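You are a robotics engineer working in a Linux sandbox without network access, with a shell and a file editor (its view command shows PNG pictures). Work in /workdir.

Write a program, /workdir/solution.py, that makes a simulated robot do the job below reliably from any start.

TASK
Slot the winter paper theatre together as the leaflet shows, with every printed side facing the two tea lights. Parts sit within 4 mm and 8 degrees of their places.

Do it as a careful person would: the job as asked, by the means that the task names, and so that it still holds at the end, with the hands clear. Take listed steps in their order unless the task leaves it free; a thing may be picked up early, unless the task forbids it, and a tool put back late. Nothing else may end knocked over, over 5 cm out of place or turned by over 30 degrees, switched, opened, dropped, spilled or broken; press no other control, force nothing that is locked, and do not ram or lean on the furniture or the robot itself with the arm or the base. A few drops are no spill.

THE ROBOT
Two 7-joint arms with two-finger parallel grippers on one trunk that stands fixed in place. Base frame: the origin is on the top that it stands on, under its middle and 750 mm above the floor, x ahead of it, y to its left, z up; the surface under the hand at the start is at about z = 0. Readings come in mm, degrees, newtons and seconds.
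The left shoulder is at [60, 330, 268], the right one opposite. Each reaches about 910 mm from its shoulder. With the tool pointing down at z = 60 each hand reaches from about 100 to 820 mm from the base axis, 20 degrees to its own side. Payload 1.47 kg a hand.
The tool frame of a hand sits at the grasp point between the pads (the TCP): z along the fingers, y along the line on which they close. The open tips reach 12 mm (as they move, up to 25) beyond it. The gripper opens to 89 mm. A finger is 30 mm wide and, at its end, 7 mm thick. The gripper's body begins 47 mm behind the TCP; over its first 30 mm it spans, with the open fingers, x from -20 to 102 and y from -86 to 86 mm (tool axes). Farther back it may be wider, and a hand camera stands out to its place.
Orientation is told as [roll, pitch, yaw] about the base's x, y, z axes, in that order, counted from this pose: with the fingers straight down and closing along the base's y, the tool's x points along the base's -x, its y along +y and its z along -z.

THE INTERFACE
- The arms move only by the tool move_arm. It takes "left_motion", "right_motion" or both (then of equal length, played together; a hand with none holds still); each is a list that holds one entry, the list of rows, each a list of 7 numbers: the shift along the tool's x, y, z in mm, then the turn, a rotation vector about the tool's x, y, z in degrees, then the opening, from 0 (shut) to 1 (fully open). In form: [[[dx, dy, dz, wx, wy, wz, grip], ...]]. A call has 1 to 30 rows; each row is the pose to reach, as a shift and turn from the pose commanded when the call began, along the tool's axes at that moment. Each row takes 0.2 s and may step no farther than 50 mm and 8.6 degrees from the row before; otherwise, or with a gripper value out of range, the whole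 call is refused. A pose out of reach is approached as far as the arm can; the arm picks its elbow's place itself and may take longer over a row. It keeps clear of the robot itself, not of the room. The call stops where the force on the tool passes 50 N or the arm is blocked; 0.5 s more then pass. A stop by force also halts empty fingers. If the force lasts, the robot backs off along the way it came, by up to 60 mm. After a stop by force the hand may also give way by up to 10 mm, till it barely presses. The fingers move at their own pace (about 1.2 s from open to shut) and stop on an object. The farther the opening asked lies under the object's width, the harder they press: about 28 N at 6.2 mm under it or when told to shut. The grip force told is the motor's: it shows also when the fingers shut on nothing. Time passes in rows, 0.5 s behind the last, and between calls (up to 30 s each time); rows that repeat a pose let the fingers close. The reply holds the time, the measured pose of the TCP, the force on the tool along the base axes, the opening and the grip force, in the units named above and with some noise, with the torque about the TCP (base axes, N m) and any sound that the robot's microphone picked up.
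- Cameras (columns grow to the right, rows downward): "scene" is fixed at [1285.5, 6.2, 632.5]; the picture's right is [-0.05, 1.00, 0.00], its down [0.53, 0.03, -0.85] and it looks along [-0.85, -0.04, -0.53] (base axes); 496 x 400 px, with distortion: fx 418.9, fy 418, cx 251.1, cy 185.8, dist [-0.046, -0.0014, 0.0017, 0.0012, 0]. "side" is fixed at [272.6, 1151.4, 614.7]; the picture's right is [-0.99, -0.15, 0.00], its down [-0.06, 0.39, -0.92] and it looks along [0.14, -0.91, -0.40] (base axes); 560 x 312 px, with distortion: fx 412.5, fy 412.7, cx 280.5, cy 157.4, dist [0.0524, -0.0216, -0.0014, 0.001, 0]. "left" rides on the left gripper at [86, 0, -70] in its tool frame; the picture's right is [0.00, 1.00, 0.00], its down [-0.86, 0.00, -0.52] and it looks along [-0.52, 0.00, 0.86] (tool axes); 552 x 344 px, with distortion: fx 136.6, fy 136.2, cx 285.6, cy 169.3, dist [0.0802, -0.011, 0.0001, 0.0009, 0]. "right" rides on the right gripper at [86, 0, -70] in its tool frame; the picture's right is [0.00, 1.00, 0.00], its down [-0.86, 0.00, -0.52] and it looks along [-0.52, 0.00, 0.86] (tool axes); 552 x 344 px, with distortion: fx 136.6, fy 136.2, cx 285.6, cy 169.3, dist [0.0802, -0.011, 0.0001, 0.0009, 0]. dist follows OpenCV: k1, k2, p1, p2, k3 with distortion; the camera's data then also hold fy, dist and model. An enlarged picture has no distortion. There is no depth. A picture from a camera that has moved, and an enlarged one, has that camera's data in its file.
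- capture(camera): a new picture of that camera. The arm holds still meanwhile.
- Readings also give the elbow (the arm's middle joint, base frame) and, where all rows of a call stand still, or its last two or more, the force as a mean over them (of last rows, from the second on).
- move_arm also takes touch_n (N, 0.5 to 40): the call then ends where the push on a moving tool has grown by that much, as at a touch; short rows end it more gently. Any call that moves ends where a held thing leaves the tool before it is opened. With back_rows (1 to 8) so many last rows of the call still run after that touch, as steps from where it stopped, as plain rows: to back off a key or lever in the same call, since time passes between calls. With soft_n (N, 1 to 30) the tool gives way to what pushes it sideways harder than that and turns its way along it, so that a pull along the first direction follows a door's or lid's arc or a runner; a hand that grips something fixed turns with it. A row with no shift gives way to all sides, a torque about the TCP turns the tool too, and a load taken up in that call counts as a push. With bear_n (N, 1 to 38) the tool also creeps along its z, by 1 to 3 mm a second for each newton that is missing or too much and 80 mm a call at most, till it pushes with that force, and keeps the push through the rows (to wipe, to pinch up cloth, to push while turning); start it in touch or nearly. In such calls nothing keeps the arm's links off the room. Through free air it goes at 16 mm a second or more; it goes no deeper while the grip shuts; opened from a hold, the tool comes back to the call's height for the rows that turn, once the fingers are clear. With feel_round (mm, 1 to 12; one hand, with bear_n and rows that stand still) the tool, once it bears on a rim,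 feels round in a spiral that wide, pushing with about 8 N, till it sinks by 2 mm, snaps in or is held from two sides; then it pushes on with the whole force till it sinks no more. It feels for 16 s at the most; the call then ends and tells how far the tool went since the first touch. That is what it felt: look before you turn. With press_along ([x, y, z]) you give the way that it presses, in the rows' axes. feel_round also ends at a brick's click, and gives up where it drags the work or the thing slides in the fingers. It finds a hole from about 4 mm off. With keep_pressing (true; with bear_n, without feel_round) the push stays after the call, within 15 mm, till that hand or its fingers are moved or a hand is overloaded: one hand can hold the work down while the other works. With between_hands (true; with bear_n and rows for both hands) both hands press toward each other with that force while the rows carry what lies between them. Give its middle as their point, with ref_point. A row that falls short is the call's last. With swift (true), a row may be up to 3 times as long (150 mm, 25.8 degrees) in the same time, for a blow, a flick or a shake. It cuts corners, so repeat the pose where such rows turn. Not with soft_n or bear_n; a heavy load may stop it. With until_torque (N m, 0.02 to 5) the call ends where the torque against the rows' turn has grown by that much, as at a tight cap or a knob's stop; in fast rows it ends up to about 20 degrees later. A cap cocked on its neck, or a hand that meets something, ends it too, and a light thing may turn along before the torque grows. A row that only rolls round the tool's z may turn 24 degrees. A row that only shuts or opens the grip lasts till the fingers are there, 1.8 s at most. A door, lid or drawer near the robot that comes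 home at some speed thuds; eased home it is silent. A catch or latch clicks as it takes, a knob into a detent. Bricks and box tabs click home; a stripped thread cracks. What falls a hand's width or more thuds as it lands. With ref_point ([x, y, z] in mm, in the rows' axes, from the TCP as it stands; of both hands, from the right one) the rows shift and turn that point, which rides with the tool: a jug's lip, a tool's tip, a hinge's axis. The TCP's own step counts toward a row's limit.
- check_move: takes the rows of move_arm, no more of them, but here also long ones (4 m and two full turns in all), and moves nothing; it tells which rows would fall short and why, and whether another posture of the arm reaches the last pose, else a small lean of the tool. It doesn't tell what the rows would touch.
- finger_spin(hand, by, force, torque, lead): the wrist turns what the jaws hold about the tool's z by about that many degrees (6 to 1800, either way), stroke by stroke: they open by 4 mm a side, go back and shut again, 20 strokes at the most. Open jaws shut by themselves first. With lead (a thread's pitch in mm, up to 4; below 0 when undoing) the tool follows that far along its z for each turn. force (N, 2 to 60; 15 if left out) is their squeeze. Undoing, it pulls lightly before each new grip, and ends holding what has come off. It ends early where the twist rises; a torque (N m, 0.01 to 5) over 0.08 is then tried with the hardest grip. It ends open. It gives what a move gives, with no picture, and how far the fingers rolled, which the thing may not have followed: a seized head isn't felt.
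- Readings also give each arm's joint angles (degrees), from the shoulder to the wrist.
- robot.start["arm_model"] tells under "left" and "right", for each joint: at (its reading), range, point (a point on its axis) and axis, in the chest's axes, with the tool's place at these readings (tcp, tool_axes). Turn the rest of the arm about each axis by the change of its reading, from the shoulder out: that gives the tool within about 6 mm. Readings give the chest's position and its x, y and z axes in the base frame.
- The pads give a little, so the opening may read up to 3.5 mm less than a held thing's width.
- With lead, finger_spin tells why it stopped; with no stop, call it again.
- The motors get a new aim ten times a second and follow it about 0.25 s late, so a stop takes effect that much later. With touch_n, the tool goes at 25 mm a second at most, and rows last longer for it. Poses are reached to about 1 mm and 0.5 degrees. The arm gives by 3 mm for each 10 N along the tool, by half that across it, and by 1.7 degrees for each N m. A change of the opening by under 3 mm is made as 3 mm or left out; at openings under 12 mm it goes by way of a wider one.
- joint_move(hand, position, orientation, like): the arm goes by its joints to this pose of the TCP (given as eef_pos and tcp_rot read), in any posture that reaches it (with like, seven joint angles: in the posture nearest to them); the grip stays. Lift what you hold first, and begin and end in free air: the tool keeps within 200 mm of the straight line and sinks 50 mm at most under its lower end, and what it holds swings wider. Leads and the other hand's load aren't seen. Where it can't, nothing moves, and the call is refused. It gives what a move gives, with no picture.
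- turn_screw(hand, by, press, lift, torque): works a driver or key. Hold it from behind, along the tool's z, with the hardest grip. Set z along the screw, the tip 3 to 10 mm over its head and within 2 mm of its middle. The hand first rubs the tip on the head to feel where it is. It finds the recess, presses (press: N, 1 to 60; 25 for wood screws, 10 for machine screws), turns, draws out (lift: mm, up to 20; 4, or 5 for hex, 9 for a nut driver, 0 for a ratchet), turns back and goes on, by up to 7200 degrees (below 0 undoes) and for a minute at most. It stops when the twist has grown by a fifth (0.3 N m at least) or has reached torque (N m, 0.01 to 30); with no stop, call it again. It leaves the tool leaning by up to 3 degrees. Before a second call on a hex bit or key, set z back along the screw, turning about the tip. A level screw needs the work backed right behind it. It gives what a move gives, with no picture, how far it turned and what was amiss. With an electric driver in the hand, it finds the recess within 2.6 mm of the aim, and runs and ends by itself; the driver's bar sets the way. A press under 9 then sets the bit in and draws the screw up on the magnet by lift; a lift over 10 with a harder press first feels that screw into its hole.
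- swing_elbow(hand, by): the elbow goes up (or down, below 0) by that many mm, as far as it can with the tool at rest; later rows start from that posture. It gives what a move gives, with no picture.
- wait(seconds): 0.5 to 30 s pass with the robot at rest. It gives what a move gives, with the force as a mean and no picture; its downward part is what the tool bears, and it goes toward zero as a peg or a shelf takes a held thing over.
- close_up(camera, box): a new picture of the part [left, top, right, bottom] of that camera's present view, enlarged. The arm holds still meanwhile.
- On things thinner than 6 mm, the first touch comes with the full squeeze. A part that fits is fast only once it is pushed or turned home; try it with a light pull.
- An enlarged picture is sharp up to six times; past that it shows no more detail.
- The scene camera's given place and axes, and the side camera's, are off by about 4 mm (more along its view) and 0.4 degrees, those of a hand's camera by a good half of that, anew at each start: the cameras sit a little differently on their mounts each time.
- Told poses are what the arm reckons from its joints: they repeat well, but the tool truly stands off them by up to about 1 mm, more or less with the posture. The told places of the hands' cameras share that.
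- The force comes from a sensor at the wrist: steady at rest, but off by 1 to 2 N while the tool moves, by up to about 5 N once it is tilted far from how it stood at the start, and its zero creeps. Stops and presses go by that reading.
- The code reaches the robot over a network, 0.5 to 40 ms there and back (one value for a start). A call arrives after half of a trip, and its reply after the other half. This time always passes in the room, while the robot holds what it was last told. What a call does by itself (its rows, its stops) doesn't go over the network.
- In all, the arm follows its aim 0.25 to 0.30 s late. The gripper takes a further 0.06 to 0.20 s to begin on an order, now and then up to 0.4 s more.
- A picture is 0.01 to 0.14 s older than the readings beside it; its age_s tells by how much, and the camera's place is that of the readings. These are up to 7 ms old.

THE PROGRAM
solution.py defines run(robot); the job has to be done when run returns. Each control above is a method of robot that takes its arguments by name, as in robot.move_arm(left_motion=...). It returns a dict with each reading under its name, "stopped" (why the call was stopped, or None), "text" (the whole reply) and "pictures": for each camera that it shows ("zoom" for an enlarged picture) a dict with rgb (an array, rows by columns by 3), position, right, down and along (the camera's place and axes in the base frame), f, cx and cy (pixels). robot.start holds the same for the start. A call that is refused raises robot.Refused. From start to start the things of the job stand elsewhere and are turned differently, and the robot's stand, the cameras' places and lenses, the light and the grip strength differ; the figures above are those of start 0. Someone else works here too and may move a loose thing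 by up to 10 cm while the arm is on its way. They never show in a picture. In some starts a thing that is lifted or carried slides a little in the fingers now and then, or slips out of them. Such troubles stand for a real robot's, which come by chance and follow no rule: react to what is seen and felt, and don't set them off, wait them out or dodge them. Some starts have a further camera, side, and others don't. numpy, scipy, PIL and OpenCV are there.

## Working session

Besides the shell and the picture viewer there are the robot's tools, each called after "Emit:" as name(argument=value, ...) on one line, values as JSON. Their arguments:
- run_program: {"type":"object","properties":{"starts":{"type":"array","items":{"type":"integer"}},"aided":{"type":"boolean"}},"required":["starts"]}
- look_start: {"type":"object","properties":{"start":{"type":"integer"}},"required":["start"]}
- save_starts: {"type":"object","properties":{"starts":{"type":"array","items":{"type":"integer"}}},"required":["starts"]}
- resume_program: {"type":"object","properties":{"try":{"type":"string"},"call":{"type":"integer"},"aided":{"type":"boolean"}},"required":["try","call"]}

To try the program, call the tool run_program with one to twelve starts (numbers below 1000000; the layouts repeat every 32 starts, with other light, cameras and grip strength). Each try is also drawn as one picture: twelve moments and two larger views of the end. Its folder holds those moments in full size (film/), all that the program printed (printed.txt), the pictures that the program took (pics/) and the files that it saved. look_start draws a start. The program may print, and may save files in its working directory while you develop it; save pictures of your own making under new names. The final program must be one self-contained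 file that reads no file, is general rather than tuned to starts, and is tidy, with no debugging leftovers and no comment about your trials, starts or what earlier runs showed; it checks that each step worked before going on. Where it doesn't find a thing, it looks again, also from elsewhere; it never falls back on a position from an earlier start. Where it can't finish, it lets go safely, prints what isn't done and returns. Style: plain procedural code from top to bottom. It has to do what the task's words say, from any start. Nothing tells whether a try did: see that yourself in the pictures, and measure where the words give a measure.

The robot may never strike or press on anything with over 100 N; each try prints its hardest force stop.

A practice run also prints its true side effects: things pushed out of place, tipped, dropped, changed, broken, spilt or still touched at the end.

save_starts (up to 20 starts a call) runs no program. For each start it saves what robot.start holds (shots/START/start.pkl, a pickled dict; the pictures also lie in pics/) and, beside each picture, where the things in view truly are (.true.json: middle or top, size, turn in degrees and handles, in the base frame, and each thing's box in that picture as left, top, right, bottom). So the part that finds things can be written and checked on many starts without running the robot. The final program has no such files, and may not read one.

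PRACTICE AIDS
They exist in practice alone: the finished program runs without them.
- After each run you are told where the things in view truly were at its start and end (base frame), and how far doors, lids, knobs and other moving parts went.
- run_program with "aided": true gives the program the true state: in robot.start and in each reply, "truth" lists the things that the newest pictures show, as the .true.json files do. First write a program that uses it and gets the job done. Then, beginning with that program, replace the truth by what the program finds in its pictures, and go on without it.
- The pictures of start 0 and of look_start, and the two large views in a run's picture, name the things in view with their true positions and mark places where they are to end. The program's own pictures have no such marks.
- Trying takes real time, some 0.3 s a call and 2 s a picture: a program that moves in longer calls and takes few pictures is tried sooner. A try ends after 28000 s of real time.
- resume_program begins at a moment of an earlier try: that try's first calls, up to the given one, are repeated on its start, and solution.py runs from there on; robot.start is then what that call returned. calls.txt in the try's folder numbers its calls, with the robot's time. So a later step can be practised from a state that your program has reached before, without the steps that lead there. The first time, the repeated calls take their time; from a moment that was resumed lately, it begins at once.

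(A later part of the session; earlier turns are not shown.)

```bash
cd /workdir && cat src/22_kit.py src/58_light.py src/60_plan.py src/62_handle.py src/65_stage.py src/66_job.py
```

```text
# ---------------------------------------------------------------- the kit

def cutout(rack, in_rack, on_stage, width, height, grip, sink=12, foot=20, jaws=(20, 0, 14)):
    """A card: where it stands in its rack (x, y, yaw) and on the stage (x, y, z, yaw), its size, how high over its
    lower edge the finger tips take it, how deep it sinks into its place, the width of its foot, and the jaws'
    opening to come over it, to hold it and to let go of it."""
    return {"rack": rack, "in_rack": pose(*in_rack[:2], 5, in_rack[2]), "on_stage": pose(*on_stage), "width": width,
            "height": height, "grip": grip, "sink": sink, "foot": foot, "jaws": jaws}


def panel(in_rack, on_stage):
    return cutout("panel rack", (0, in_rack, 0), (0, on_stage, 6), 150, 112, 92, foot=150)


# All parts, in the order of the leaflet.
CARDS = {
    "cottage": cutout("figure rack", (-35, -23.5, 0), (22, 70, 6), 42, 64, 32),
    "deer": cutout("figure rack", (35, -23.5, 0), (-16, 40, 6), 42, 58, 26),
    "fox": cutout("figure rack", (0, -78.5, 0), (26, 10, 6), 44, 48, 24),
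    "snowman": cutout("figure rack", (65, -78.5, 0), (-40, -20, 6), 24, 57, 28),
    "night sky": panel(80, 85),
    "hill": panel(-40, 55),
    "forest": panel(40, 25),
    "icicles": panel(-80, -5),
    "curtain": panel(0, -35),
    "first comb": cutout("panel rack", (154, 0, 90), (-64, 25, 102, 90), 140, 30, 18.5, 16, 140),
    "second comb": cutout("panel rack", (118, 0, 90), (64, 25, 102, 90), 140, 30, 18.5, 16, 140),
    "moon crest": cutout("figure rack", (0, 78.5, 0), (0, 85, 120), 146, 48, 11, foot=146),
    "star crest": cutout("figure rack", (0, 31.5, 0), (0, -35, 120), 146, 45, 13, foot=146),
    "sleigh": cutout("figure rack", (-65, -78.5, 0), (0, -70, 6), 42, 35, 18.8, jaws=(52, 35, 50)),
}
LIGHTS = {name: {"on_stage": pose(x, -70, 12), "height": 35, "grip": 7, "sink": 6, "jaws": (52, 31.5, 47)}
          for name, x in (("first tea light", -62), ("second tea light", 62))}
PARTS = {**CARDS, **LIGHTS}
PANELS = ("night sky", "hill", "forest", "icicles", "curtain")
COMBS = ("first comb", "second comb")
CRESTS = ("moon crest", "star crest")
PLAY = 5  # how far a panel's top can lean either way in its slot


# ---------------------------------------------------------------- finding a tea light that stands or lies anyhow

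def light_match(sightings, rows, width):
    """For each row (the middle of a tea light's body, and the bearing and tilt of its flame), how well it shows: by
    the body's colour, by a step in brightness along its silhouette, and by the yellow of the flame."""
    middles = np.float32(rows[:, None, :3])
    flames = np.float32(Rotation.from_euler("yz", rows[:, :2:-1], degrees=True).apply([0, 0, 1])[:, None])
    total = 0
    for view in sightings:
        camera = np.float32(view["pose"])
        outward = np.cross(middles - camera[:3, 3], np.float32(ring(1, 0, 18)) @ camera[:3, :3].T)
        outward /= norm(outward, axis=2, keepdims=True)
        along = (outward * flames).sum(2, keepdims=True)
        across = (outward - along * flames) / np.sqrt(np.maximum(1 - along ** 2, 0.06))
        rim = 9 * np.clip(4 * along, -1, 1) * flames + 18.5 * across
        sides = [middles + rim + side * width * outward for side in (-1, 1)]
        (inner, open_to_view), (outer, _), (core, _) = (likeness(view, each) for each in (*sides, middles + rim / 2))
        body = (inner + core) / 2 * (1.3 - outer) - 0.3 - 0.3 * outer
        step = np.abs(np.subtract(*(sample(view, view["tones"], each)[..., 2] for each in sides)))
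        flame, beside = (sample(view, view["tones"], middles + 16 * flames + each)[..., 1]
                         for each in (0, 9 * outward[:, ::3]))
        total += (open_to_view * (body + np.minimum(step / 0.15, 0.8) - 0.4)).mean(1)
        total += np.clip((np.median(beside, 1) - flame[:, 0]) / 0.38, 0, 0.4)
    return total / len(sightings)


def find_light(sightings, name, spot, reach):
    """The support for the pose that fits a tea light best within `reach` of the spot, on the ground or on top of the
    panels, and that pose."""
    places, random = grid(span(reach, 7), span(reach, 7), [0]) + [*spot[:2], 0], np.random.default_rng(0)
    places[:, 2] = ground_under(places)
    places[distances_to([box(state["poses"]["stage"], (-75, 75), (-35, 85), (0, 20))], places)[:, 0] == 0, 2] = 114
    places = places[distances_to(standing_boxes(name), places + [0, 0, 9]).min(1) > 8]
    ways = np.r_[[(9, 0, 0)], grid([19], range(0, 360, 45), [90, 135])]
    rows = (np.pad(places, ((0, 0), (0, 2)))[:, None] + np.pad(ways, ((0, 0), (2, 0)))).reshape(-1, 5)
    for size, count in ((6, 300), (4, 150), (3, 60), (2, 30), (1.5, 20), (1, 10), (0.5, 1)):
        views = blurred(sightings, spot, 0.4 * size)
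        best, scores = best_shifts(lambda each: light_match(views, each, 1.5 + 0.6 * size), rows, count)
        rows = best.repeat(4000 // count, 0)
        rows = np.r_[best, rows + random.normal(size=rows.shape) * size * [0.5, 0.5, 0.3, 4, 2]]
    frame = pose(*best[0])
    if abs(frame[2, 2]) > 0.9:
        frame = pose(*best[0, :3])
    elif frame[2, 2] > 0.5:
        frame = frame @ pose(pitch=180)
    return scores[0], frame @ pose(z=-9)


def search_fallen_light(name):
    """Looks for a tea light round where it was last, wider and wider, and notes how it lies; tells if it shows."""
    spot, found = middle_of(name), []
    for turn, reach in SEARCHES:
        sightings = [sighting(view, name) for view in views_from_all_sides(spot, reach, turn)]
        found.append(find_light(sightings, name, spot, reach))
        print("   fallen", name, untwist(found[-1][1]).round(), round(np.degrees(np.arccos(found[-1][1][2, 2]))), round(found[-1][0], 2)); show(sightings, name, found[-1][1], "fallen")  # debug
        if found[-1][0] > 0.75:
            break
    support, frame = max(found, key=lambda option: option[0])
    if support > 0.6:
        set_loose(name, frame)
    return support > 0.6


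# ---------------------------------------------------------------- choosing how to hold a part

def finger_pose(x, height, yaw, tilt, width, slide=0):
    """The tool's pose in a part's frame, with the lowest corner of the finger tips at that height."""
    corner = 15.5 * abs(np.sin(np.radians(tilt)))
    return pose(x, 0, height + corner, yaw) @ pose(slide, pitch=tilt) @ pose(z=tip_reach(width)) @ DOWN


def lean_of(grasp):
    """The angle by which the tool leans from the part's upright."""
    return np.degrees(np.arccos(np.clip(-grasp[2, 2], -1, 1)))


def usual_grasps(name):
    """The ways to hold a part that stands, as the tool's poses in the part's frame, and a cost for each. The sleigh
    and the tea lights belong so close to the curtain that the hand leans away from it, with the jaws along it."""
    grip = PARTS[name]["grip"]
    if name in LIGHTS:
        ways = [(finger_pose(0, grip, 90, tilt, 37, slide), abs(tilt + 20) / 5)
                for tilt, slide in ((-15, -6), (-20, -4), (-28, 0), (-36, 3), (-45, 5))]
    elif name == "sleigh":
        along_its_ends = pose(2.3, 0, 25, pitch=-13.2) @ pose(z=-25)
        ways = [(along_its_ends @ finger_pose(0, grip, 90, tilt, 39, slide), abs(tilt + 20) / 3 + 9 - slide)
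                for tilt, slide in ((-16, 5), (-20, 6), (-20, 9), (-24, 9), (-29, 9), (-35, 9))]
    else:
        ways = [(finger_pose(x, grip, yaw, tilt, 3), abs(tilt) / 3 + abs(x) / 8)
                for yaw in ([0] if name in COMBS else [0, 180]) for x in (span(50, 25) if name in PANELS else [0])
                for tilt in (span(14, 7) if name in COMBS else span(40 if x else 30, 10)) if x * tilt >= 0]
    return np.array([grasp for grasp, _ in ways]), np.array([cost for _, cost in ways])


@cache
def face_grasps(name):
    """The ways to take a card by its faces from any side, and a cost for each that grows as the hold gets poorer."""
    ways, heights = [], np.arange(100, -100, -1)
    for angle, x in grid([-15, 15, *range(-150, 210, 30)], span(75, 15)):
        frame = pose(z=CARDS[name]["height"] / 2, pitch=angle) @ pose(x)
        covered = (depth_inside(name, at(frame, grid(span(15, 1), [0], heights))) > 0).reshape(31, -1).sum(0)
        first = (covered > 0).argmax()
        for depth in (10, 15, 22, 32):
            area = covered[:first + depth].sum()
            ways += [(frame @ finger_pose(0, heights[first] - depth, yaw, 0, 3), abs(x) / 12 + max(0, 350 - area) / 40)
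                     for yaw in (0, 180) if area > 80]
    return np.array([grasp for grasp, _ in ways]), np.array([cost for _, cost in ways])


def turns_of(name):
    """The turns that leave the part looking the same."""
    return [pose(yaw=turn) for turn in range(0, 360, 20 if name in LIGHTS else 180 if name in COMBS else 360)]


def rise_over(support, frame):
    """How far a part at `frame` must rise to pass over what stands on that support."""
    tops = [top_of(each) for name, (stands_on, _) in state["parts"].items() if stands_on == support
            for each in part_boxes(name, part_pose(name))]
    return max(70, max(tops, default=0) + 30 - frame[2, 3])


def rooms_at(name, place, hands, grasps, taking=False):
    """For each hand, grasp and turn of the part, the clearance on the way straight down to it at that place."""
    frame, opening = state["poses"][place[0]] @ place[1], PARTS[name]["jaws"][0 if taking else 2]
    tools = [frame @ turn @ grasp for grasp in grasps for turn in turns_of(name)]
    return np.reshape([comfort(hand, tools, opening, rise_over(place[0], frame), part_boxes(name, frame), name)
                       for hand in hands], (len(hands), len(grasps), -1))


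def resting_places(name):
    """The free places in the racks where the part can be set down to be taken up otherwise."""
    free = [card for each, card in CARDS.items() if each == name or state["parts"][each][0] == "stage"]
    if name in LIGHTS:
        return [(card["rack"], raised(card["in_rack"], 8)) for card in free]
    return [(card["rack"], card["in_rack"] @ pose(yaw=turn)) for card in free for turn in (0, 180)
            if card["foot"] >= CARDS[name]["foot"]]


def merits(taking, placing, costs):
    """For each hand and grasp, how well it suits both ends of a carry; 0 or less where it does not."""
    room = np.minimum(taking.max(2), placing.max(2))
    merit = np.where(room > 0, (np.minimum(room, 28) + np.minimum(room, 80) / 100) * (1 - costs / 28), room)
    return np.where(costs < 22, merit, -99)


def ease_of_putting(name):
    """The merit of the best way to set the part in its place on the stage."""
    grasps, costs = usual_grasps(name)
    placing = rooms_at(name, ("stage", PARTS[name]["on_stage"]), HANDS, grasps)
    return merits(placing, placing, costs).max()


def best_carry(name, hands, grasps, costs, taking, to_stage=True):
    """Where to carry the part next, and the merit of each hand and grasp for that. It is the part's place on the
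    stage or, where no one grasp serves both for `taking` it and for placing it, a resting place."""
    goal, (usual, usual_costs) = ("stage", PARTS[name]["on_stage"]), usual_grasps(name)
    best = goal, merits(taking, rooms_at(name, goal, hands, grasps), costs) - 99 * (not to_stage)
    if best[1].max() < 7 and merits(taking, taking, costs).max() > 0:
        placing = rooms_at(name, goal, HANDS, usual)
        for rest in resting_places(name):
            legs = merits(taking, rooms_at(name, rest, hands, grasps), costs) / 2
            if legs.max() > max(best[1].max(), 0) and best[1].max() < 10:
                onward = merits(rooms_at(name, rest, HANDS, usual, True), placing, usual_costs)
                legs = np.minimum(legs, onward.max() / 2)
                best = (rest, legs) if legs.max() > max(best[1].max(), 0) else best
    return best


def plan(name):
    """How to take up a part that stands: the merit, the hand, and the grasp with the part turned to suit it."""
    grasps, costs = usual_grasps(name)
    taking = rooms_at(name, state["parts"][name], HANDS, grasps, True)
    _, table = best_carry(name, HANDS, grasps, costs, taking)
    hand, grasp = np.unravel_index(table.argmax(), table.shape)
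    return table.max(), HANDS[hand], grasps[grasp], turns_of(name)[taking[hand, grasp].argmax()]


# ---------------------------------------------------------------- taking a part and setting it down

def still_there(hand, thing, reach):
    """Measures the thing afresh from where the hand is; tells if it is within `reach` of where it was."""
    if thing in LIGHTS:
        return measure_light(look(hand, around(state["poses"][thing], 36)), thing)
    middle = state["poses"][thing] @ pose(40 * (thing == "panel rack"))
    return measure(look(hand, around(middle, 150)), thing, reach)


def approach(hand, support, local, rise, near):
    """Brings the tool to `near` above its pose `local` on the support, by way of `rise` above it. Where the stage
    or a rack does not show as it was, the hand goes up again and looks for it. Tells if the tool is there."""
    def target(height):
        return raised(state["poses"][support] @ local, height)

    for found_again in (False, True):
        before = state["poses"][support]
        if not bring(hand, target(rise)):
            return False
        if still_there(hand, support, 8) or found_again:
            stopped = glide(hand, target(near + 10), 5, touch_n=6)
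            if not stopped and (still_there(hand, support, 6) or found_again):
                glide(hand, target(near), 2.5, touch_n=4)
                return True
            lift(hand, (target(rise) - tool_pose(hand))[2, 3])
            if stopped:
                return False
        if support in LIGHTS:
            return False
        if not search(support, 120):
            raise Unfinished(f"the {support} cannot be found")
        if norm((state["poses"][support] - before)[:2, 3]) > 5:
            return False
    return False


def note_held(name, hand, grasp):
    """Notes the part as held in that grasp, but for how far the tool stands off it along the pads."""
    miss = untwist(inv(tool_pose(hand)) @ part_pose(name) @ grasp)
    state["parts"][name] = (hand, twist(miss @ ALONG_PADS) @ inv(grasp))


def take(name):
    """Takes the part up from where it stands; one that is not there has to be looked for. Tells if any of the usual
    grasps has room."""
    merit, hand, grasp, turn = plan(name)
    print(name, hand, "merit", round(merit), "grasp", untwist(grasp @ DOWN).round())  # debug
    if merit <= -3:
        if ease_of_putting(name) <= -3:
            raise Unfinished(f"no hand reaches the place of the {name}")
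        return False
    part, (support, local) = PARTS[name], state["parts"][name]
    state["parts"][name] = support, local @ turn
    rise = rise_over(support, part_pose(name))
    set_grip(hand, part["jaws"][0])
    if approach(hand, support, local @ turn @ grasp, rise, part["height"] - part["grip"] + 4):
        if not glide(hand, part_pose(name) @ grasp, 4, touch_n=6):
            set_grip(hand, part["jaws"][1])
            print("   gripped", untwist(inv(part_pose(name) @ grasp) @ tool_pose(hand)).round(1), grip_width(hand), state["reading"][hand + "_finger_force"])  # debug
            if holds(hand):
                note_held(name, hand, grasp)
            else:
                set_grip(hand, part["jaws"][0])
        if state["parts"][name][0] != hand:
            note_lost(name)
        lift(hand, rise)
        tell(hand, name, "lifted")  # debug
    else:
        note_lost(name)
    return True


def rub(hand, seat, support, shifts):
    """Bears lightly on the held part while it passes level through these shifts (x, y) from its seat."""
    tool = tool_pose(hand)
    corners = np.r_[[tool[:2, 3]], seat[:2, 3] + shifts @ state["poses"][support][:2, :2].T]
    steps = np.linspace(0, 4 / 3, 25)[1:] * len(shifts)
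    path = [np.interp(steps, range(len(corners)), each) for each in corners.T]
    rows = [[*spot, 0, 0, 0, grip_of(hand)] for spot in at(inv(tool), np.c_[(*path, 0 * steps + tool[2, 3])]).tolist()]
    call("move_arm", **{hand + "_motion": [rows]}, bear_n=4, press_along=(-tool[2, :3]).tolist())


def lower(hand, support, local, back, on_top):
    """Lowers the held part, `back` mm behind where the tool's pose `local` would seat it; how far short of its seat it
    stays. Where it catches, the hand rubs it round in small loops. A part that goes on top is swayed first, which tips
    the panels in the play of their slots till the notches meet, and ends in the middle."""
    def short():
        return (tool_pose(hand) - seat)[2, 3]

    seat, centre, sways = state["poses"][support] @ local, [(0, 0)], [[(0, -PLAY - 0.5)], [(0, PLAY + 0.5)]] * 2
    loops = [np.r_[ring(radius, 0, 8)[[*range(8), 0], :2], centre] for radius in (1.5, 3)]
    if glide(hand, state["poses"][support] @ pose(0, back, -5) @ local, 1, touch_n=3.5) and short() > 1.5:
        rub(hand, seat, support, [(0, back)])
        print("   bore", round(short(), 1))  # debug
    for shifts in sways + loops + sways if on_top else loops:
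        if short() > 3:
            rub(hand, seat, support, shifts)
            print("   swayed", round(short(), 1))  # debug
    if on_top and norm((tool_pose(hand) - seat)[:2, 3]) > 2.5:
        rub(hand, seat, support, centre)
    print("   lowered", untwist(inv(seat) @ tool_pose(hand)).round(1), "short", round(short(), 1), state["reading"][hand + "_wrist_force"])  # debug
    return short()


def put(name, support, local, allowed):
    """Sets the held part into that place, and lets go if it comes to rest within `allowed` of its seat; tells if so.
    A finger tips each panel to the back of its slot's play, so that the first comb meets them all alike."""
    hand, held = state["parts"][name]
    rise = rise_over(support, state["poses"][support] @ local)
    local = local @ turns_of(name)[rooms_at(name, (support, local), [hand], [inv(held)]).argmax()]
    back = PLAY if support == "stage" and name == COMBS[0] else 0
    if not approach(hand, support, pose(0, back) @ local @ inv(held), rise, PARTS[name]["sink"] + 5):
        return False
    tell(hand, name, "near")  # debug
    seated = -4 < lower(hand, support, local @ inv(held), back, local[2, 3] > 100) < allowed
    if seated:
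        state["parts"][name] = (support, local)
        set_grip(hand, grip_width(hand) + 11)
        if support == "stage" and name in PANELS:
            glide(hand, pose(*state["poses"]["stage"][:3, 1] * (PLAY + 4.5)) @ tool_pose(hand), 1)
    tell(hand, name, "placed" if seated else "stuck")  # debug
    lift(hand, rise)
    leans()  # debug
    if seated and not in_place(hand, name):
        print("   NOT IN PLACE", name)  # debug
        note_lost(name)
    return seated


def in_place(hand, name):
    """Whether the part shows where it has been put, leaning as it may, to the hand's camera or the scene's."""
    still_there(hand, state["parts"][name][0], 6)
    if name in LIGHTS:
        state["poses"][name] = part_pose(name)
        return still_there(hand, name, 0) and norm((state["poses"][name] - part_pose(name))[:2, 3]) < 3
    frames = np.array([part_pose(name) @ pose(0, y, roll=roll) for y, roll in grid(span(4, 2), span(3, 1.5))])
    sightings = (sighting(look(camera, surroundings(name)), name) for camera in (hand, "scene"))
    return any(match([each], frames, card_edges(name, 2.5, 150), 2.5).max() > SURE / 2 for each in sightings)


# ---------------------------------------------------------------- making room round the stage

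def strains(steps, stage):
    """How hard each of these steps is, to take a part or to put it, with the stage at that pose and the earlier parts
    on it: next to 0 with room to spare, 1 with none."""
    known, eases = (state["poses"]["stage"], dict(state["parts"])), []
    state["poses"]["stage"] = stage
    for name, part in PARTS.items():
        if ("take", name) in steps:
            eases.append(rooms_at(name, state["parts"][name], HANDS, usual_grasps(name)[0], True).max() / 2.5)
        if ("put", name) in steps:
            eases.append(ease_of_putting(name))
        state["parts"][name] = ("stage", part["on_stage"])
    state["poses"]["stage"], state["parts"] = known
    return np.exp(-np.maximum(eases, -20) / 6)


def better_places():
    """Places close by for the stage, the best first, if some step is hard with the stage where it stands."""
    stage, waiting = state["poses"]["stage"], [name for name in PARTS if state["parts"][name][0] != "stage"]
    steps = [(action, name) for name in waiting for action in ("take", "put")
             if action == "put" or norm(middle_of(name) - stage[:3, 3]) < 280]
    now = strains(steps, stage)
    print("   ease", (-6 * np.log(now)).round().astype(int))  # debug
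    if now.max() < 0.15:
        return []
    tight = [step for step, strain in zip(steps, now) if strain > 0.03]
    walls = fixed_boxes() + low_boxes()[2:] + [each for name in waiting for each in part_boxes(name, part_pose(name))]
    options = []
    for way in np.r_[ring(36, 0, 8), [[0, 0, 0]]]:
        for turn in span(22, 11):
            gaps = [box_gap([box(stage @ pose(*way * share, turn * share), (-95, 95), (-100, 100), (0, 18))], walls)
                    for share in (0, 0.5, 1)]
            if min(gaps[1:]) >= min(gaps[0], 8):
                place, cost = stage @ pose(*way, turn), 0.05 + norm(way) / 1200 + abs(turn) / 600
                options.append((now[now > 0.03].sum() - strains(tight, place).sum() - cost, cost, place))
    options = [(now.sum() - strains(steps, place).sum() - cost, place)
               for gain, cost, place in sorted(options, key=lambda option: -option[0])[:10] if gain > 0]
    print("   places", [(round(e, 2), *untwist(inv(stage) @ p)[[0, 1, 5]].round().tolist()) for e, p in sorted(options, key=lambda option: -option[0])[:4]], len(options))  # debug
    return [place for gain, place in sorted(options, key=lambda option: -option[0]) if gain > 0]


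def shift_stage():
    """Slides the stage to a better place, if it needs one, by the wall between a well and its edge."""
    grasps = np.array([pose(x, y, 0, yaw + flip) @ finger_pose(0, 13.5, 0, 0, 26) for flip in (0, 180)
                       for x, y, yaw in ((-81, -70, 90), (81, -70, 90), (-62, -87.5, 0), (62, -87.5, 0))])
    for place in better_places():
        rooms = np.array([np.minimum(*(comfort(hand, raised(frame @ grasps, 6), 33, 80)
                                       for frame in (state["poses"]["stage"], place))) for hand in HANDS])
        if rooms.max() > 5:
            break
    else:
        return
    hand, grasp = HANDS[rooms.max(1).argmax()], grasps[rooms.max(0).argmax()]
    print("   shift stage", hand, untwist(grasp @ DOWN).round(), rooms.max().round(), untwist(inv(state["poses"]["stage"]) @ place).round())  # debug
    set_grip(hand, 33)
    if approach(hand, "stage", grasp, 90, 14):
        if not glide(hand, state["poses"]["stage"] @ grasp, 1, touch_n=3):
            set_grip(hand, 0)
            print("   gripped", grip_width(hand))  # debug
            if holds(hand):
                glide(hand, place @ grasp, 1.5, touch_n=12)
                slid = tool_pose(hand) @ inv(grasp)
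                state["poses"]["stage"] = state["judged"] = pose(*slid[:2, 3], 0, yaw_of(slid))
            set_grip(hand, 30)
        lift(hand, 90)
        if not search("stage", 48):
            raise Unfinished("the stage cannot be found")


def make_room():
    """Judges the stage's place at first, and again whenever it has been found somewhere else."""
    for _ in range(3):
        if norm((state["poses"]["stage"] - state["judged"])[:2, 3]) > 20:
            state["judged"] = state["poses"]["stage"]
            shift_stage()


# ---------------------------------------------------------------- the job

def deliver(name, tried):
    """Puts the held part in its place, or else where it can be taken up anew, or else into the other hand. After
    each miss it looks how the card lies in the fingers."""
    for to_stage, allowed in ((True, 3), (True, 4.5), (True, 4.5), (False, 4.5), (False, 4.5)):
        hand, held = state["parts"][name]
        place, merit = best_carry(name, [hand], [inv(held)], np.array([lean_of(inv(held)) / 3]),
                                  np.full((1, 1, 1), 99), to_stage)
        print("   deliver", name, hand, place[0], place[1][:2, 3], merit.round())  # debug
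        if merit.max() <= -3:
            break
        if put(name, *place, allowed if name in CARDS else 3 if place[0] == "stage" else 12):
            return
        if name in CARDS:
            inspect(name)
    if name in LIGHTS:
        raise Unfinished(f"the {name} cannot be set down")
    hand_over(name, tried)


def draw_back():
    """Takes the hands out from between things, along their fingers."""
    for hand in sorted(HANDS, key=lambda each: -state["openings"][each]):
        if tool_pose(hand)[2, 3] < 340:
            glide(hand, tool_pose(hand) @ pose(z=-70), 8)


def install(name):
    """Brings the part to its place on the stage, from wherever it is or gets to."""
    tried, sightings, light_searches = [], None, cycle((search_light, stand_up))
    state["barred"].clear()
    for _ in range(30):
        support = state["parts"][name][0]
        try:
            if support == "stage":
                return
            if support in HANDS:
                deliver(name, tried)
            elif support != "nowhere" and take(name):
                if sightings and state["parts"][name][0] in HANDS:
                    inspect(name)
            elif name in CARDS:
                sightings = search_card(name)
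                if state["parts"][name][0] in (name, support):
                    pick_up(name, sightings, tried)
            elif not any(next(light_searches)(name) for _ in range(2)):
                raise Unfinished(f"the {name} cannot be found")
        except Dropped:
            print(f"Slipped out of the fingers: the {name}.")
            note_lost(name)
            draw_back()
    raise Unfinished(f"the {name} does not go into its place")


def straighten(name):
    """Looks whether a crest leans, in its notches or with the whole theatre; if so, the jaws centre it."""
    leans, (grasps, costs) = grid(span(7, 0.5), span(18, 2)), usual_grasps(name)
    for _ in range(5):
        rooms = rooms_at(name, state["parts"][name], HANDS, grasps, True)
        table = merits(rooms, rooms, costs)
        hand, grasp = HANDS[table.max(1).argmax()], grasps[table.max(0).argmax()]
        set_grip(hand, 20)
        if approach(hand, "stage", state["parts"][name][1] @ grasp, 80, 70):
            frames = np.array([part_pose(name) @ pose(0, y, 20, roll=roll) @ pose(z=-20) for y, roll in leans])
            scores = match([sighting(look(hand, surroundings(name)), name)], frames, card_edges(name, 1.5, 150), 1.5)
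            print("   lean", name, leans[scores.argmax()], scores.max().round(2)); globals()["leans"]()  # debug
            if scores.max() > SURE and (np.abs(leans[scores.argmax()]) < (2, 5)).all():
                return
            set_grip(hand, 40)
            if not glide(hand, part_pose(name) @ grasp, 3, touch_n=3):
                set_grip(hand, 0)
                set_grip(hand, 14)
            lift(hand, 80)
    raise Unfinished(f"the {name} does not stand upright")


def let_go():
    """Sets down what a hand still holds, on the bare end of the figures' tray if it can get there."""
    for name, (hand, _) in list(state["parts"].items()):
        if hand in HANDS:
            try:
                spot = at(state["poses"]["figure rack"], [20, -150, tool_pose(hand)[2, 3]])
                target = pose(*(spot - tool_pose(hand)[:3, 3])) @ tool_pose(hand)
                if comfort(hand, [target], grip_width(hand))[0] > 10:
                    bring(hand, target)
                glide(hand, raised(tool_pose(hand), -tool_pose(hand)[2, 3]), 4, touch_n=3)
            except Dropped:
                pass
            note_lost(name)
            set_grip(hand, grip_width(hand) + 11)
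            lift(hand, 150)


def begin(robot):
    start = robot.start
    state.update(robot=robot, reading=start, poses={"nowhere": pose(z=-999)}, corrections={}, barred=[],
                 judged=np.eye(4), openings=dict.fromkeys(HANDS, 89),
                 parts={**{name: (card["rack"], card["in_rack"]) for name, card in CARDS.items()},
                        **dict.fromkeys(LIGHTS, ("nowhere", np.eye(4)))},
                 cameras={name: as_view(picture) for name, picture in start["pictures"].items()},
                 arms={hand: {"chest": np.array(start["chest position"], float), "swivel": 0,
                              **{key: np.array(value, float) for key, value in start["arm_model"][hand].items()}}
                       for hand in HANDS})
    for hand in HANDS:
        state["cameras"][hand]["pose"] = inv(tool_pose(hand)) @ state["cameras"][hand]["pose"]


def run(robot):
    begin(robot)
    try:
        survey()
        for name in PARTS:
            make_room()
            checkpoint(name)  # debug
            soft_install(name)  # debug
            continue  # debug
            install(name)
        for name in CRESTS:
            straighten(name)
        print("The theatre is put together.")
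    except (Unfinished, robot.Refused) as reason:
        left = [name for name, (support, _) in state["parts"].items() if support != "stage"]
        print(f"Stopped: {reason}. Not yet in place: {', '.join(left) or 'none of the parts'}.")
        let_go()
    for hand in HANDS:
        park(hand)
    finale()  # debug
```

```bash
cd /workdir && cat src/40_arm.py src/50_move.py; cat dev/q7.py dev/q9.py
```

```text
# ---------------------------------------------------------------- the arm and what it may touch

DOWN = np.diag([-1.0, 1.0, -1.0, 1.0])
# The shifts and turns that shut jaws leave open: they centre a part between them and turn it flat to their pads.
ALONG_PADS = np.diag([1, 0, 1, 0, 1, 0])


def forward(arm, joints):
    """For rows of joint angles: the tool's poses, and a point on each joint's axis and its direction."""
    turn, shift = np.tile(np.eye(3), (len(joints), 1, 1)), np.tile(arm["chest"], (len(joints), 1))
    points, axes = [], []
    for i, change in enumerate((joints - arm["at"]).T):
        points.append(turn @ arm["point"][i] + shift)
        axes.append(turn @ arm["axis"][i])
        step = Rotation.from_rotvec(axes[i] * change[:, None], degrees=True).as_matrix()
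        turn, shift = step @ turn, (step @ (shift - points[i])[..., None])[..., 0] + points[i]
    tools = np.tile(np.eye(4), (len(joints), 1, 1))
    tools[:, :3, :3], tools[:, :3, 3] = turn @ arm["tool_axes"].T, turn @ arm["tcp"] + shift
    return tools, np.stack(points, 1), np.stack(axes, 1)


def solve_joints(arm, tools):
    """Elbow-up joint angles for the tool poses, and the room that each leaves to the arm's limits in degrees."""
    tools = np.asarray(tools)
    side = -np.sign(arm["point"][0, 1])
    bearing = np.degrees(np.arctan2(*(tools[:, :2, 3] - arm["point"][0, :2]).T[::-1]))
    yaws = np.array([yaw_of(tool) for tool in tools])
    joints = np.tile([0.0, 10, -arm["swivel"], 90, 0, 80, 0], (len(tools), 1))
    joints[:, 0], joints[:, 6] = side * bearing + arm["swivel"], -side * ((yaws - bearing) % 360 - 180)
    free = [0, 1, 3, 4, 5, 6]
    for _ in range(18):
        now, points, axes = forward(arm, joints)
        turn = Rotation.from_matrix(tools[:, :3, :3] @ now[:, :3, :3].transpose(0, 2, 1)).as_rotvec()
        miss = np.c_[tools[:, :3, 3] - now[:, :3, 3], 200 * turn]
        slopes = np.dstack([np.cross(axes, now[:, None, :3, 3] - points), 200 * axes])[:, free]
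        step = np.linalg.solve(slopes @ slopes.transpose(0, 2, 1) + 200 * np.eye(6), slopes @ miss[..., None])
        joints[:, free] += np.degrees(np.clip(step[..., 0], -0.3, 0.3))
    joints[:, 6] = (joints[:, 6] + 180) % 360 - 180
    room = np.minimum(joints - arm["range"][:, 0], arm["range"][:, 1] - joints).min(1)
    room = np.minimum(room, np.minimum(joints[:, 3] - 28, joints[:, 5] - 10))
    return joints, np.where(norm(miss, axis=1) < 1, room, -norm(miss, axis=1))


def box(frame, x, y, z):
    """A box that spans these ranges of the frame: its pose, with its half sizes in the last row."""
    result = frame @ pose(sum(x) / 2, sum(y) / 2, sum(z) / 2)
    result[3, :3] = [abs(end - start) / 2 for start, end in (x, y, z)]
    return result


def round_boxes(frame, radius, height):
    """Boxes that together make an upright cylinder."""
    return [box(frame @ pose(yaw=yaw), (-radius, radius), (-0.43 * radius, 0.43 * radius), (0, height))
            for yaw in (0, 45, 90, 135)]


def top_of(each):
    return each[2, 3] + np.abs(each[2, :3]) @ each[3, :3]


def distances_to(boxes, points):
    """How far each of the points lies outside each of the boxes."""
    boxes = np.asarray(boxes)
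    inside = np.einsum("...bi,bij->...bj", points[..., None, :] - boxes[:, :3, 3], boxes[:, :3, :3])
    return norm(np.maximum(np.abs(inside) - boxes[:, 3, :3], 0), axis=-1)


def tip_reach(width):
    """How far the finger tips stand beyond the TCP at this opening."""
    return np.sqrt(55 ** 2 - (width / 2 - 8.6) ** 2) - 30


def hand_boxes(tool, width):
    tip, half = tip_reach(width), width / 2
    boxes = [box(tool, (-20, 20), (-max(52, half + 42), max(52, half + 42)), (-50, tip - 58)),
             box(tool, (-38, 38), (-52, 52), (-150, -47)),
             box(tool, (-58, 0), (-25, 25), (-122, -78)),
             box(tool, (0, 102), (-24, 24), (-92, -53))]
    for side in (-1, 1):
        for thick, back, front in ((7, 12, 0), (12, 34, 12), (18, 60, 34)):
            boxes.append(box(tool, (-15.5, 15.5), (side * half, side * (half + thick)), (tip - back, tip - front)))
    return boxes


def box_gap(ones, others):
    """The least gap between two sets of boxes, along the axes that part them; negative where they overlap."""
    a, b = np.asarray(ones)[:, None], np.asarray(others)[None]
    a_axes, b_axes = np.broadcast_arrays(a[..., :3, :3].swapaxes(2, 3), b[..., :3, :3].swapaxes(2, 3))
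    crossed = np.cross(a_axes[:, :, :, None], b_axes[:, :, None]).reshape(*a_axes.shape[:2], 9, 3)
    axes = np.concatenate([a_axes, b_axes, crossed / (norm(crossed, axis=3, keepdims=True) + 1e-9)], 2)
    gaps = (np.abs(axes @ (a - b)[..., :3, 3:])[..., 0] - (np.abs(axes @ a[..., :3, :3]) * a[..., 3:, :3]).sum(3)
            - (np.abs(axes @ b[..., :3, :3]) * b[..., 3:, :3]).sum(3))
    return np.where(norm(axes, axis=3) > 0.9, gaps, -np.inf).max(2).min()


def arm_links(arm, joints):
    """For rows of joint angles, the arm's links as rods with round ends: start, end and radius."""
    tools, points, axes = forward(arm, joints)
    upward = (points[:, 2] - points[:, 1]) / norm(arm["point"][2] - arm["point"][1])
    housing = points[:, 1] - np.sign(arm["point"][0, 1]) * 88 * axes[:, 1]
    bend = points[:, 4] + axes[:, 4] * ((points[:, 3] - points[:, 4]) * axes[:, 4]).sum(1)[:, None]
    wrist = tools[:, :3, 3] - 247 * tools[:, :3, 2]
    return [(points[:, 1], points[:, 2], 58), (points[:, 2], points[:, 3], 70), (points[:, 3], bend, 60),
            (bend, points[:, 4], 58), (points[:, 4], wrist, 62), (wrist, wrist + 110 * tools[:, :3, 2], 52)] + [
        (start - 18 * upward, start + 140 * upward, 31)
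        for start in (housing + ahead * np.cross(axes[:, 1], upward) for ahead in (-25, 25))]


def arm_gaps(arm, joints, boxes):
    """For rows of joint angles, the least gap between the arm's links and the boxes."""
    return np.min([distances_to(boxes, np.linspace(start, end, 16)).min((0, 2)) - radius
                   for start, end, radius in arm_links(arm, joints)], 0)


# ---------------------------------------------------------------- what is known of the table, and moving over it

# Filled by begin(): the robot and its last reading, the arms and cameras, the opening asked of each hand, the poses
# barred to a hand, the pose of each loose thing, and for each part what it stands on or which hand holds it, with its
# pose there. A part that lies about stands on itself, and one that has to be looked for is "nowhere".
state = {}


def call(control, **arguments):
    reply = getattr(state["robot"], control)(**arguments)
    if "left the tool" in str(reply.get("stopped")):
        reply = {**state["robot"].wait(seconds=0.5), "stopped": reply["stopped"]}
    if "left_eef_pos" in reply:
        state["reading"] = reply
    if any(support in HANDS and not holds(support) for support, _ in state["parts"].values()):
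        raise Dropped
    return reply


def other(hand):
    return HANDS[hand == "left"]


def tool_pose(hand):
    roll, pitch, yaw = state["reading"][hand + "_tcp_rot"]
    return pose(*state["reading"][hand + "_eef_pos"], yaw, pitch, roll) @ DOWN


def grip_width(hand):
    return state["reading"][hand + "_grip_width"]


def holds(hand):
    return grip_width(hand) > state["openings"][hand] + 1.3


def raised(frame, by):
    return pose(z=by) @ frame


def part_boxes(name, frame):
    if name in LIGHTS:
        return [*round_boxes(frame, 17.2, 17), box(frame, (-4, 4), (-4, 4), (17, 35))]
    whole = (-CARDS[name]["width"] / 2, CARDS[name]["width"] / 2, CARDS[name]["height"])
    return [box(frame, (left, right), (-1.5, 1.5), (0, top)) for left, right, top in BLOCKS.get(name, [whole])]


def part_pose(name):
    support, local = state["parts"][name]
    return (tool_pose(support) if support in HANDS else state["poses"][support]) @ local


def middle_of(name):
    return at(part_pose(name), [0, 0, PARTS[name]["height"] / 2])


def set_loose(name, frame):
    state["poses"][name], state["parts"][name] = frame, (name, np.eye(4))


def note_lost(name):
    state["parts"][name] = ("nowhere", part_pose(name))


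def fixed_boxes():
    """The leaflet, then the pole that leans back between the arms, its bracket and its round foot."""
    return [box(state["poses"]["leaflet"] @ LEAFLET_LEAN, (-212, 212), (-2, 3), (0, 300)),
            box(pose(-10, 0, 110, pitch=-15), (-22, 22), (-22, 22), (0, 640)),
            box(np.eye(4), (-118, 76), (-27, 27), (75, 108)), *round_boxes(np.eye(4), 47, 75)]


def base_boxes(hand):
    """The base of that arm, as wide as the housing on its shoulder swings."""
    return round_boxes(pose(*state["arms"][hand]["point"][0, :2]), 125, 450)


def standing_boxes(without=None):
    """The parts that stand on the table, in a rack or on the stage."""
    return [each for name, (support, _) in state["parts"].items() if name != without and support not in HANDS
            for each in part_boxes(name, part_pose(name))]


def grounds():
    """The table, the stage, and the racks' plates, trays and trays' rims: each as its colour and its box."""
    poses = state["poses"]
    found = [("table", box(np.eye(4), (-999, 1999), (-1999, 1999), (-99, 0))),
             ("stage", box(poses["stage"], (-95, 95), (-100, 100), (0, 18)))]
    for rack, (x, y, half_x, half_y) in TRAYS.items():
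        tray = poses[rack] @ pose(x, y)
        found.append(("tray", box(tray, (-half_x, half_x), (-half_y, half_y), (0, 5))))
        for side in (-1, 1):
            found.append(("tray", box(tray, (side * half_x, side * (half_x - 4)), (-half_y, half_y), (0, 11))))
            found.append(("tray", box(tray, (-half_x, half_x), (side * half_y, side * (half_y - 4)), (0, 11))))
        found += [("wood", box(poses[rack] @ pose(x, y), (-half_x, half_x), (-half_y, half_y), (0, 13)))
                  for x, y, half_x, half_y in PLATES[rack]]
    return found


def low_boxes():
    return [each for _, each in grounds()]


def ground_under(points):
    """The height of the table, tray, plate or stage under each point."""
    boxes = np.array(low_boxes())
    tops = [top_of(each) for each in boxes]
    boxes[:, 3, 2] = np.inf
    return np.where(distances_to(boxes, points) == 0, tops, 0).max(-1)


def held_boxes(hand, tool):
    return [each for name, (support, local) in state["parts"].items() if support == hand
            for each in part_boxes(name, tool @ local)]


def comfort(hand, tools, width, rise=0, own=(), name=None):
    """For each tool pose, the least clearance on the way straight down to it from `rise` higher; below 0 where it
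    is out of reach, touches something or lies under a barred pose. Only the fingers may be close to the boxes `own`
    of the part in hand."""
    arm, heights = state["arms"][hand], np.linspace(0, rise, 3 if rise else 1)
    joints, room = solve_joints(arm, [raised(tool, height) for tool in tools for height in heights])
    scores = np.minimum(2 * room, arm_gaps(arm, joints, fixed_boxes())).reshape(len(tools), -1).min(1)
    for barred in (target for each, target in state["barred"] if each == hand):
        scores[[norm(untwist(inv(barred) @ raised(tool, (barred - tool)[2, 3]))) < 25 for tool in tools]] = -99
    fixed, loose = fixed_boxes() + base_boxes(other(hand)), standing_boxes(name) + low_boxes()
    widths = np.broadcast_to(width, len(tools))
    for i in np.flatnonzero(scores > -5):
        scores[i] = min(scores[i], 2 * arm_gaps(arm, joints[i * len(heights)][None], loose)[0])
        for height in heights:
            boxes = hand_boxes(raised(tools[i], height), widths[i])
            finger_gap = box_gap(boxes[4:], loose)
            scores[i] = min(scores[i], box_gap(boxes, fixed) - 5, 4 * box_gap(boxes[:4], loose + list(own)),
                            99 if finger_gap > 0.8 else finger_gap - 10)
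    return scores


def route_clearance(hand, route):
    """The least clearance of arm, hand and load while the joints go straight from posture to posture."""
    arm = state["arms"][hand]
    joints = np.concatenate([np.linspace(start, end, 2 + int(np.abs(end - start).max() / 5))
                             for start, end in zip(route[:-1], route[1:])])
    resting = tool_pose(other(hand))
    boxes = (fixed_boxes() + standing_boxes() + low_boxes() + hand_boxes(resting, grip_width(other(hand)))
             + held_boxes(other(hand), resting))
    base = base_boxes(other(hand))
    return min(arm_gaps(arm, joints, boxes).min(),
               *(box_gap(hand_boxes(tool, grip_width(hand)) + held_boxes(hand, tool), boxes + base)
                 for tool in forward(arm, joints)[0]))


def joint_move(hand, joints, tool):
    call("joint_move", hand=hand, position=tool[:3, 3].tolist(), like=joints.tolist(),
         orientation=Rotation.from_matrix((tool @ DOWN)[:3, :3]).as_euler("xyz", degrees=True).tolist())


def routes_to(hand, target):
    """Yields the routes of postures to the target that keep clear: the direct ones first, then the higher ones, and
    last those that pass closer to things than is wished."""
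    arm, start = state["arms"][hand], np.array(state["reading"][hand + "_joint angles"], float)
    (goal, *above), (_, *rooms) = solve_joints(arm, [raised(target, height) for height in (0, 60, 120)])
    wanted = min(20, route_clearance(hand, [start, start]) - 3, route_clearance(hand, [goal, goal]) - 3)
    routes, close = [[start, goal]] if abs(goal[0] - start[0]) < 50 else [], []
    for over in np.outer((0, 8, 16, 28, 42), (0, -1, 0, 0, 0, 1, 0)):
        routes += [[start, (start + goal) / 2 + over, goal],
                   [start, start + over, (start + goal) / 2 + over, goal + over, goal]]
        routes += [[start, start + over, (start + high) / 2 + over, high, goal]
                   for high, room in zip(above, rooms) if room > 2 and abs(high[6] - goal[6]) < 90]
    for route in routes:
        clearance = route_clearance(hand, route)
        if clearance >= wanted:
            yield route
        elif clearance > 4:
            close.append((clearance, route))
    yield from (route for _, route in sorted(close, key=lambda option: -option[0]))


def travel(hand, target):
    """Takes the hand through free air to the target; tells if it got there."""
    for _ in range(3):
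        for route in routes_to(hand, target):
            try:
                for joints in route[1:-1]:
                    joint_move(hand, joints, forward(state["arms"][hand], joints[None])[0][0])
                joint_move(hand, route[-1], target)
            except state["robot"].Refused:
                print("   refused")  # debug
                if np.abs(state["reading"][hand + "_joint angles"] - route[0]).max() < 2:
                    continue
            break
        call("wait", seconds=0.8)
        if norm(untwist(inv(tool_pose(hand)) @ target)) < 6:
            return True
    return False


def grip_of(hand):
    """The opening asked of the hand, from 0 to 1."""
    return float(np.clip((state["openings"][hand] + 1.6) / 92.8, 0, 1)) if state["openings"][hand] else 0.0


def glide(hand, target, step=25, **options):
    """Moves the tool straight to the target, `step` mm a row; tells why it stopped short, if it did."""
    while True:
        way = untwist(inv(tool_pose(hand)) @ target)
        count = int(np.ceil(max(norm(way[:3]) / step, norm(way[3:]) / 5, 1)))
        rows = [[*(way * min(i / count, 1)).tolist(), grip_of(hand)] for i in range(1, min(count + 1, 29) + 1)]
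        stopped = call("move_arm", **{hand + "_motion": [rows]}, **options)["stopped"]
        if stopped or count <= 29:
            return stopped


def set_grip(hand, width, back=0):
    """Opens or shuts the fingers to that width, while the tool draws back by so much."""
    state["openings"][hand] = width
    call("move_arm", **{hand + "_motion": [[[0, 0, -float(back), 0, 0, 0, grip_of(hand)]] * 3]})


def lift(hand, by):
    """Raises the tool, slowly at first."""
    top = raised(tool_pose(hand), by)
    glide(hand, raised(tool_pose(hand), min(by, 16)), 4)
    glide(hand, top)


def park(hand):
    side = np.sign(state["arms"][hand]["point"][0, 1])
    target = pose(330, 540 * side, 390, 180) @ DOWN
    return norm(tool_pose(hand)[:3, 3] - target[:3, 3]) < 20 or travel(hand, target)


def bring(hand, target):
    """Gets the other hand out of the way, then this one to the target, if need be by way of its own rest. Tells if it
    got there; if not, the target is barred, so that another is chosen."""
    arrived = park(other(hand)) and (travel(hand, target) or park(hand) and travel(hand, target))
    if not arrived:
        print("   BARRED", hand, untwist(target @ DOWN).round())  # debug
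        state["barred"].append((hand, target))
    return arrived
"""fallen light: how often is there a grasp?  q7.py a:b"""
exec(open('dev/mock.py').read())
import collections
def ready(seed):
    layout(seed); [park(h) for h in HANDS]
    if seed in SH: state['poses']['stage']=state['poses']['stage']@pose(*SH[seed][:2],0,SH[seed][2])
    for n in list(PARTS)[:14]: state['parts'][n]=('stage',PARTS[n]['on_stage'])
SH={3:(-10,34,0),9:(9,34,0),10:(11,34,0),17:(45,1,22),21:(-19,26,0),27:(-21,24,0),31:(10,33,0)}
def sample_fall(rng,n,start):
    """lands near the carry path; pushed off low obstacles"""
    goal=at(state['poses']['stage'],PARTS[n]['on_stage'][:3,3]); tilt=rng.choice([0,92,135],p=[.45,.35,.2])
    p=start+(goal-start)*rng.uniform(0,1.05); p[:2]+=rng.normal(0,35,2); yaw=rng.uniform(0,360)*(tilt>0)
    for k in range(400):
        q=p.copy(); q[:2]+=rng.normal(0,1,2)*k*.25; g=ground_under(q+ring(15,0,8))
        if np.ptp(g)>0: continue
        F=pose(*q[:2],g[0]+{0:9,92:18.6,135:19.6}[tilt],yaw,tilt)@pose(z=-9)
        if box_gap(part_boxes(n,F),standing_boxes(n)+foot()+[b for b in low_boxes() if top_of(b)>g[0]+1])>0.5: return tilt,F
    return None,None
if 'q7' in sys.argv[0]:
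  C=collections.Counter(); bad=[]
  for seed in range(*map(int,sys.argv[1].split(':'))):
    rng=np.random.default_rng(seed)
    for k in range(8):
        ready(seed); n=list(LIGHTS)[k%2]
        if k%2: state['parts']['first tea light']=('stage',PARTS['first tea light']['on_stage'])
        tilt,F=sample_fall(rng,n,part_pose(n)[:3,3].copy())
        if F is None: continue
        def search_fallen_light(name): set_loose(name,F); return True
        LOG.clear(); set_loose(n,F); usual=tilt==0 and plan(n)[0]>-3
        try: stand_up(n); su=True
        except Unfinished: su=False
        C[int(tilt),bool(usual),su]+=1
        if not(usual or su): builtins.print(seed,k,tilt,'stage',diff(state['poses']['stage'],F).round()[:2],'leaf',diff(state['poses']['leaflet'],F).round()[:2],'z',ground_under(F[:3,3]),[l for l in LOG if 'stand' in l][0][-40:],flush=True); bad.append((seed,k,F))
  builtins.print(sorted(C.items())); pickle.dump(bad,open(f'dev/badlights{sys.argv[1][:1]}.pkl','wb'))
exec(open('dev/q7.py').read().replace("'q7' in","'zz' in"))
def options(n):
    F=part_pose(n); leans=span(105,7.5); tool=pose(z=tip_reach(37)-4)@DOWN
    G=np.array([pose(z=9,pitch=l)@tool for l in leans]); T=np.array([F@t@g for g in G for t in turns_of(n)]); T=T[T[:,2,2]<-.5]
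    return max(comfort(h,T,52,rise_over(n,F),part_boxes(n,F),n).max() for h in HANDS)
if 'q9' in sys.argv[0]:
  C=collections.Counter(); bad=[]
  for seed in range(*map(int,sys.argv[1].split(':'))):
    rng=np.random.default_rng(seed); ready(seed); P0=dict(state['parts']); Q0=dict(state['poses'])
    for k in range(8):
        state['parts']=dict(P0); state['poses']=dict(Q0); n=list(LIGHTS)[k%2]
        if k%2: state['parts']['first tea light']=('stage',PARTS['first tea light']['on_stage'])
        tilt,F=sample_fall(rng,n,part_pose(n)[:3,3].copy())
        if F is None: continue
        set_loose(n,F); usual=tilt==0 and rooms_at(n,state['parts'][n],HANDS,usual_grasps(n)[0],True).max()>0; r=options(n)
        C[int(tilt),int(usual),int(r>0)]+=1
        if not(usual or r>0): builtins.print(seed,k,tilt,'stage',diff(state['poses']['stage'],F).round()[:2],'leaf',diff(state['poses']['leaflet'],F).round()[:2],'z',ground_under(F[:3,3]),round(r),flush=True); bad.append((seed,k,F))
  builtins.print(sorted(C.items())); pickle.dump(bad,open(f'dev/badlights{sys.argv[1][:1]}.pkl','wb'))
```

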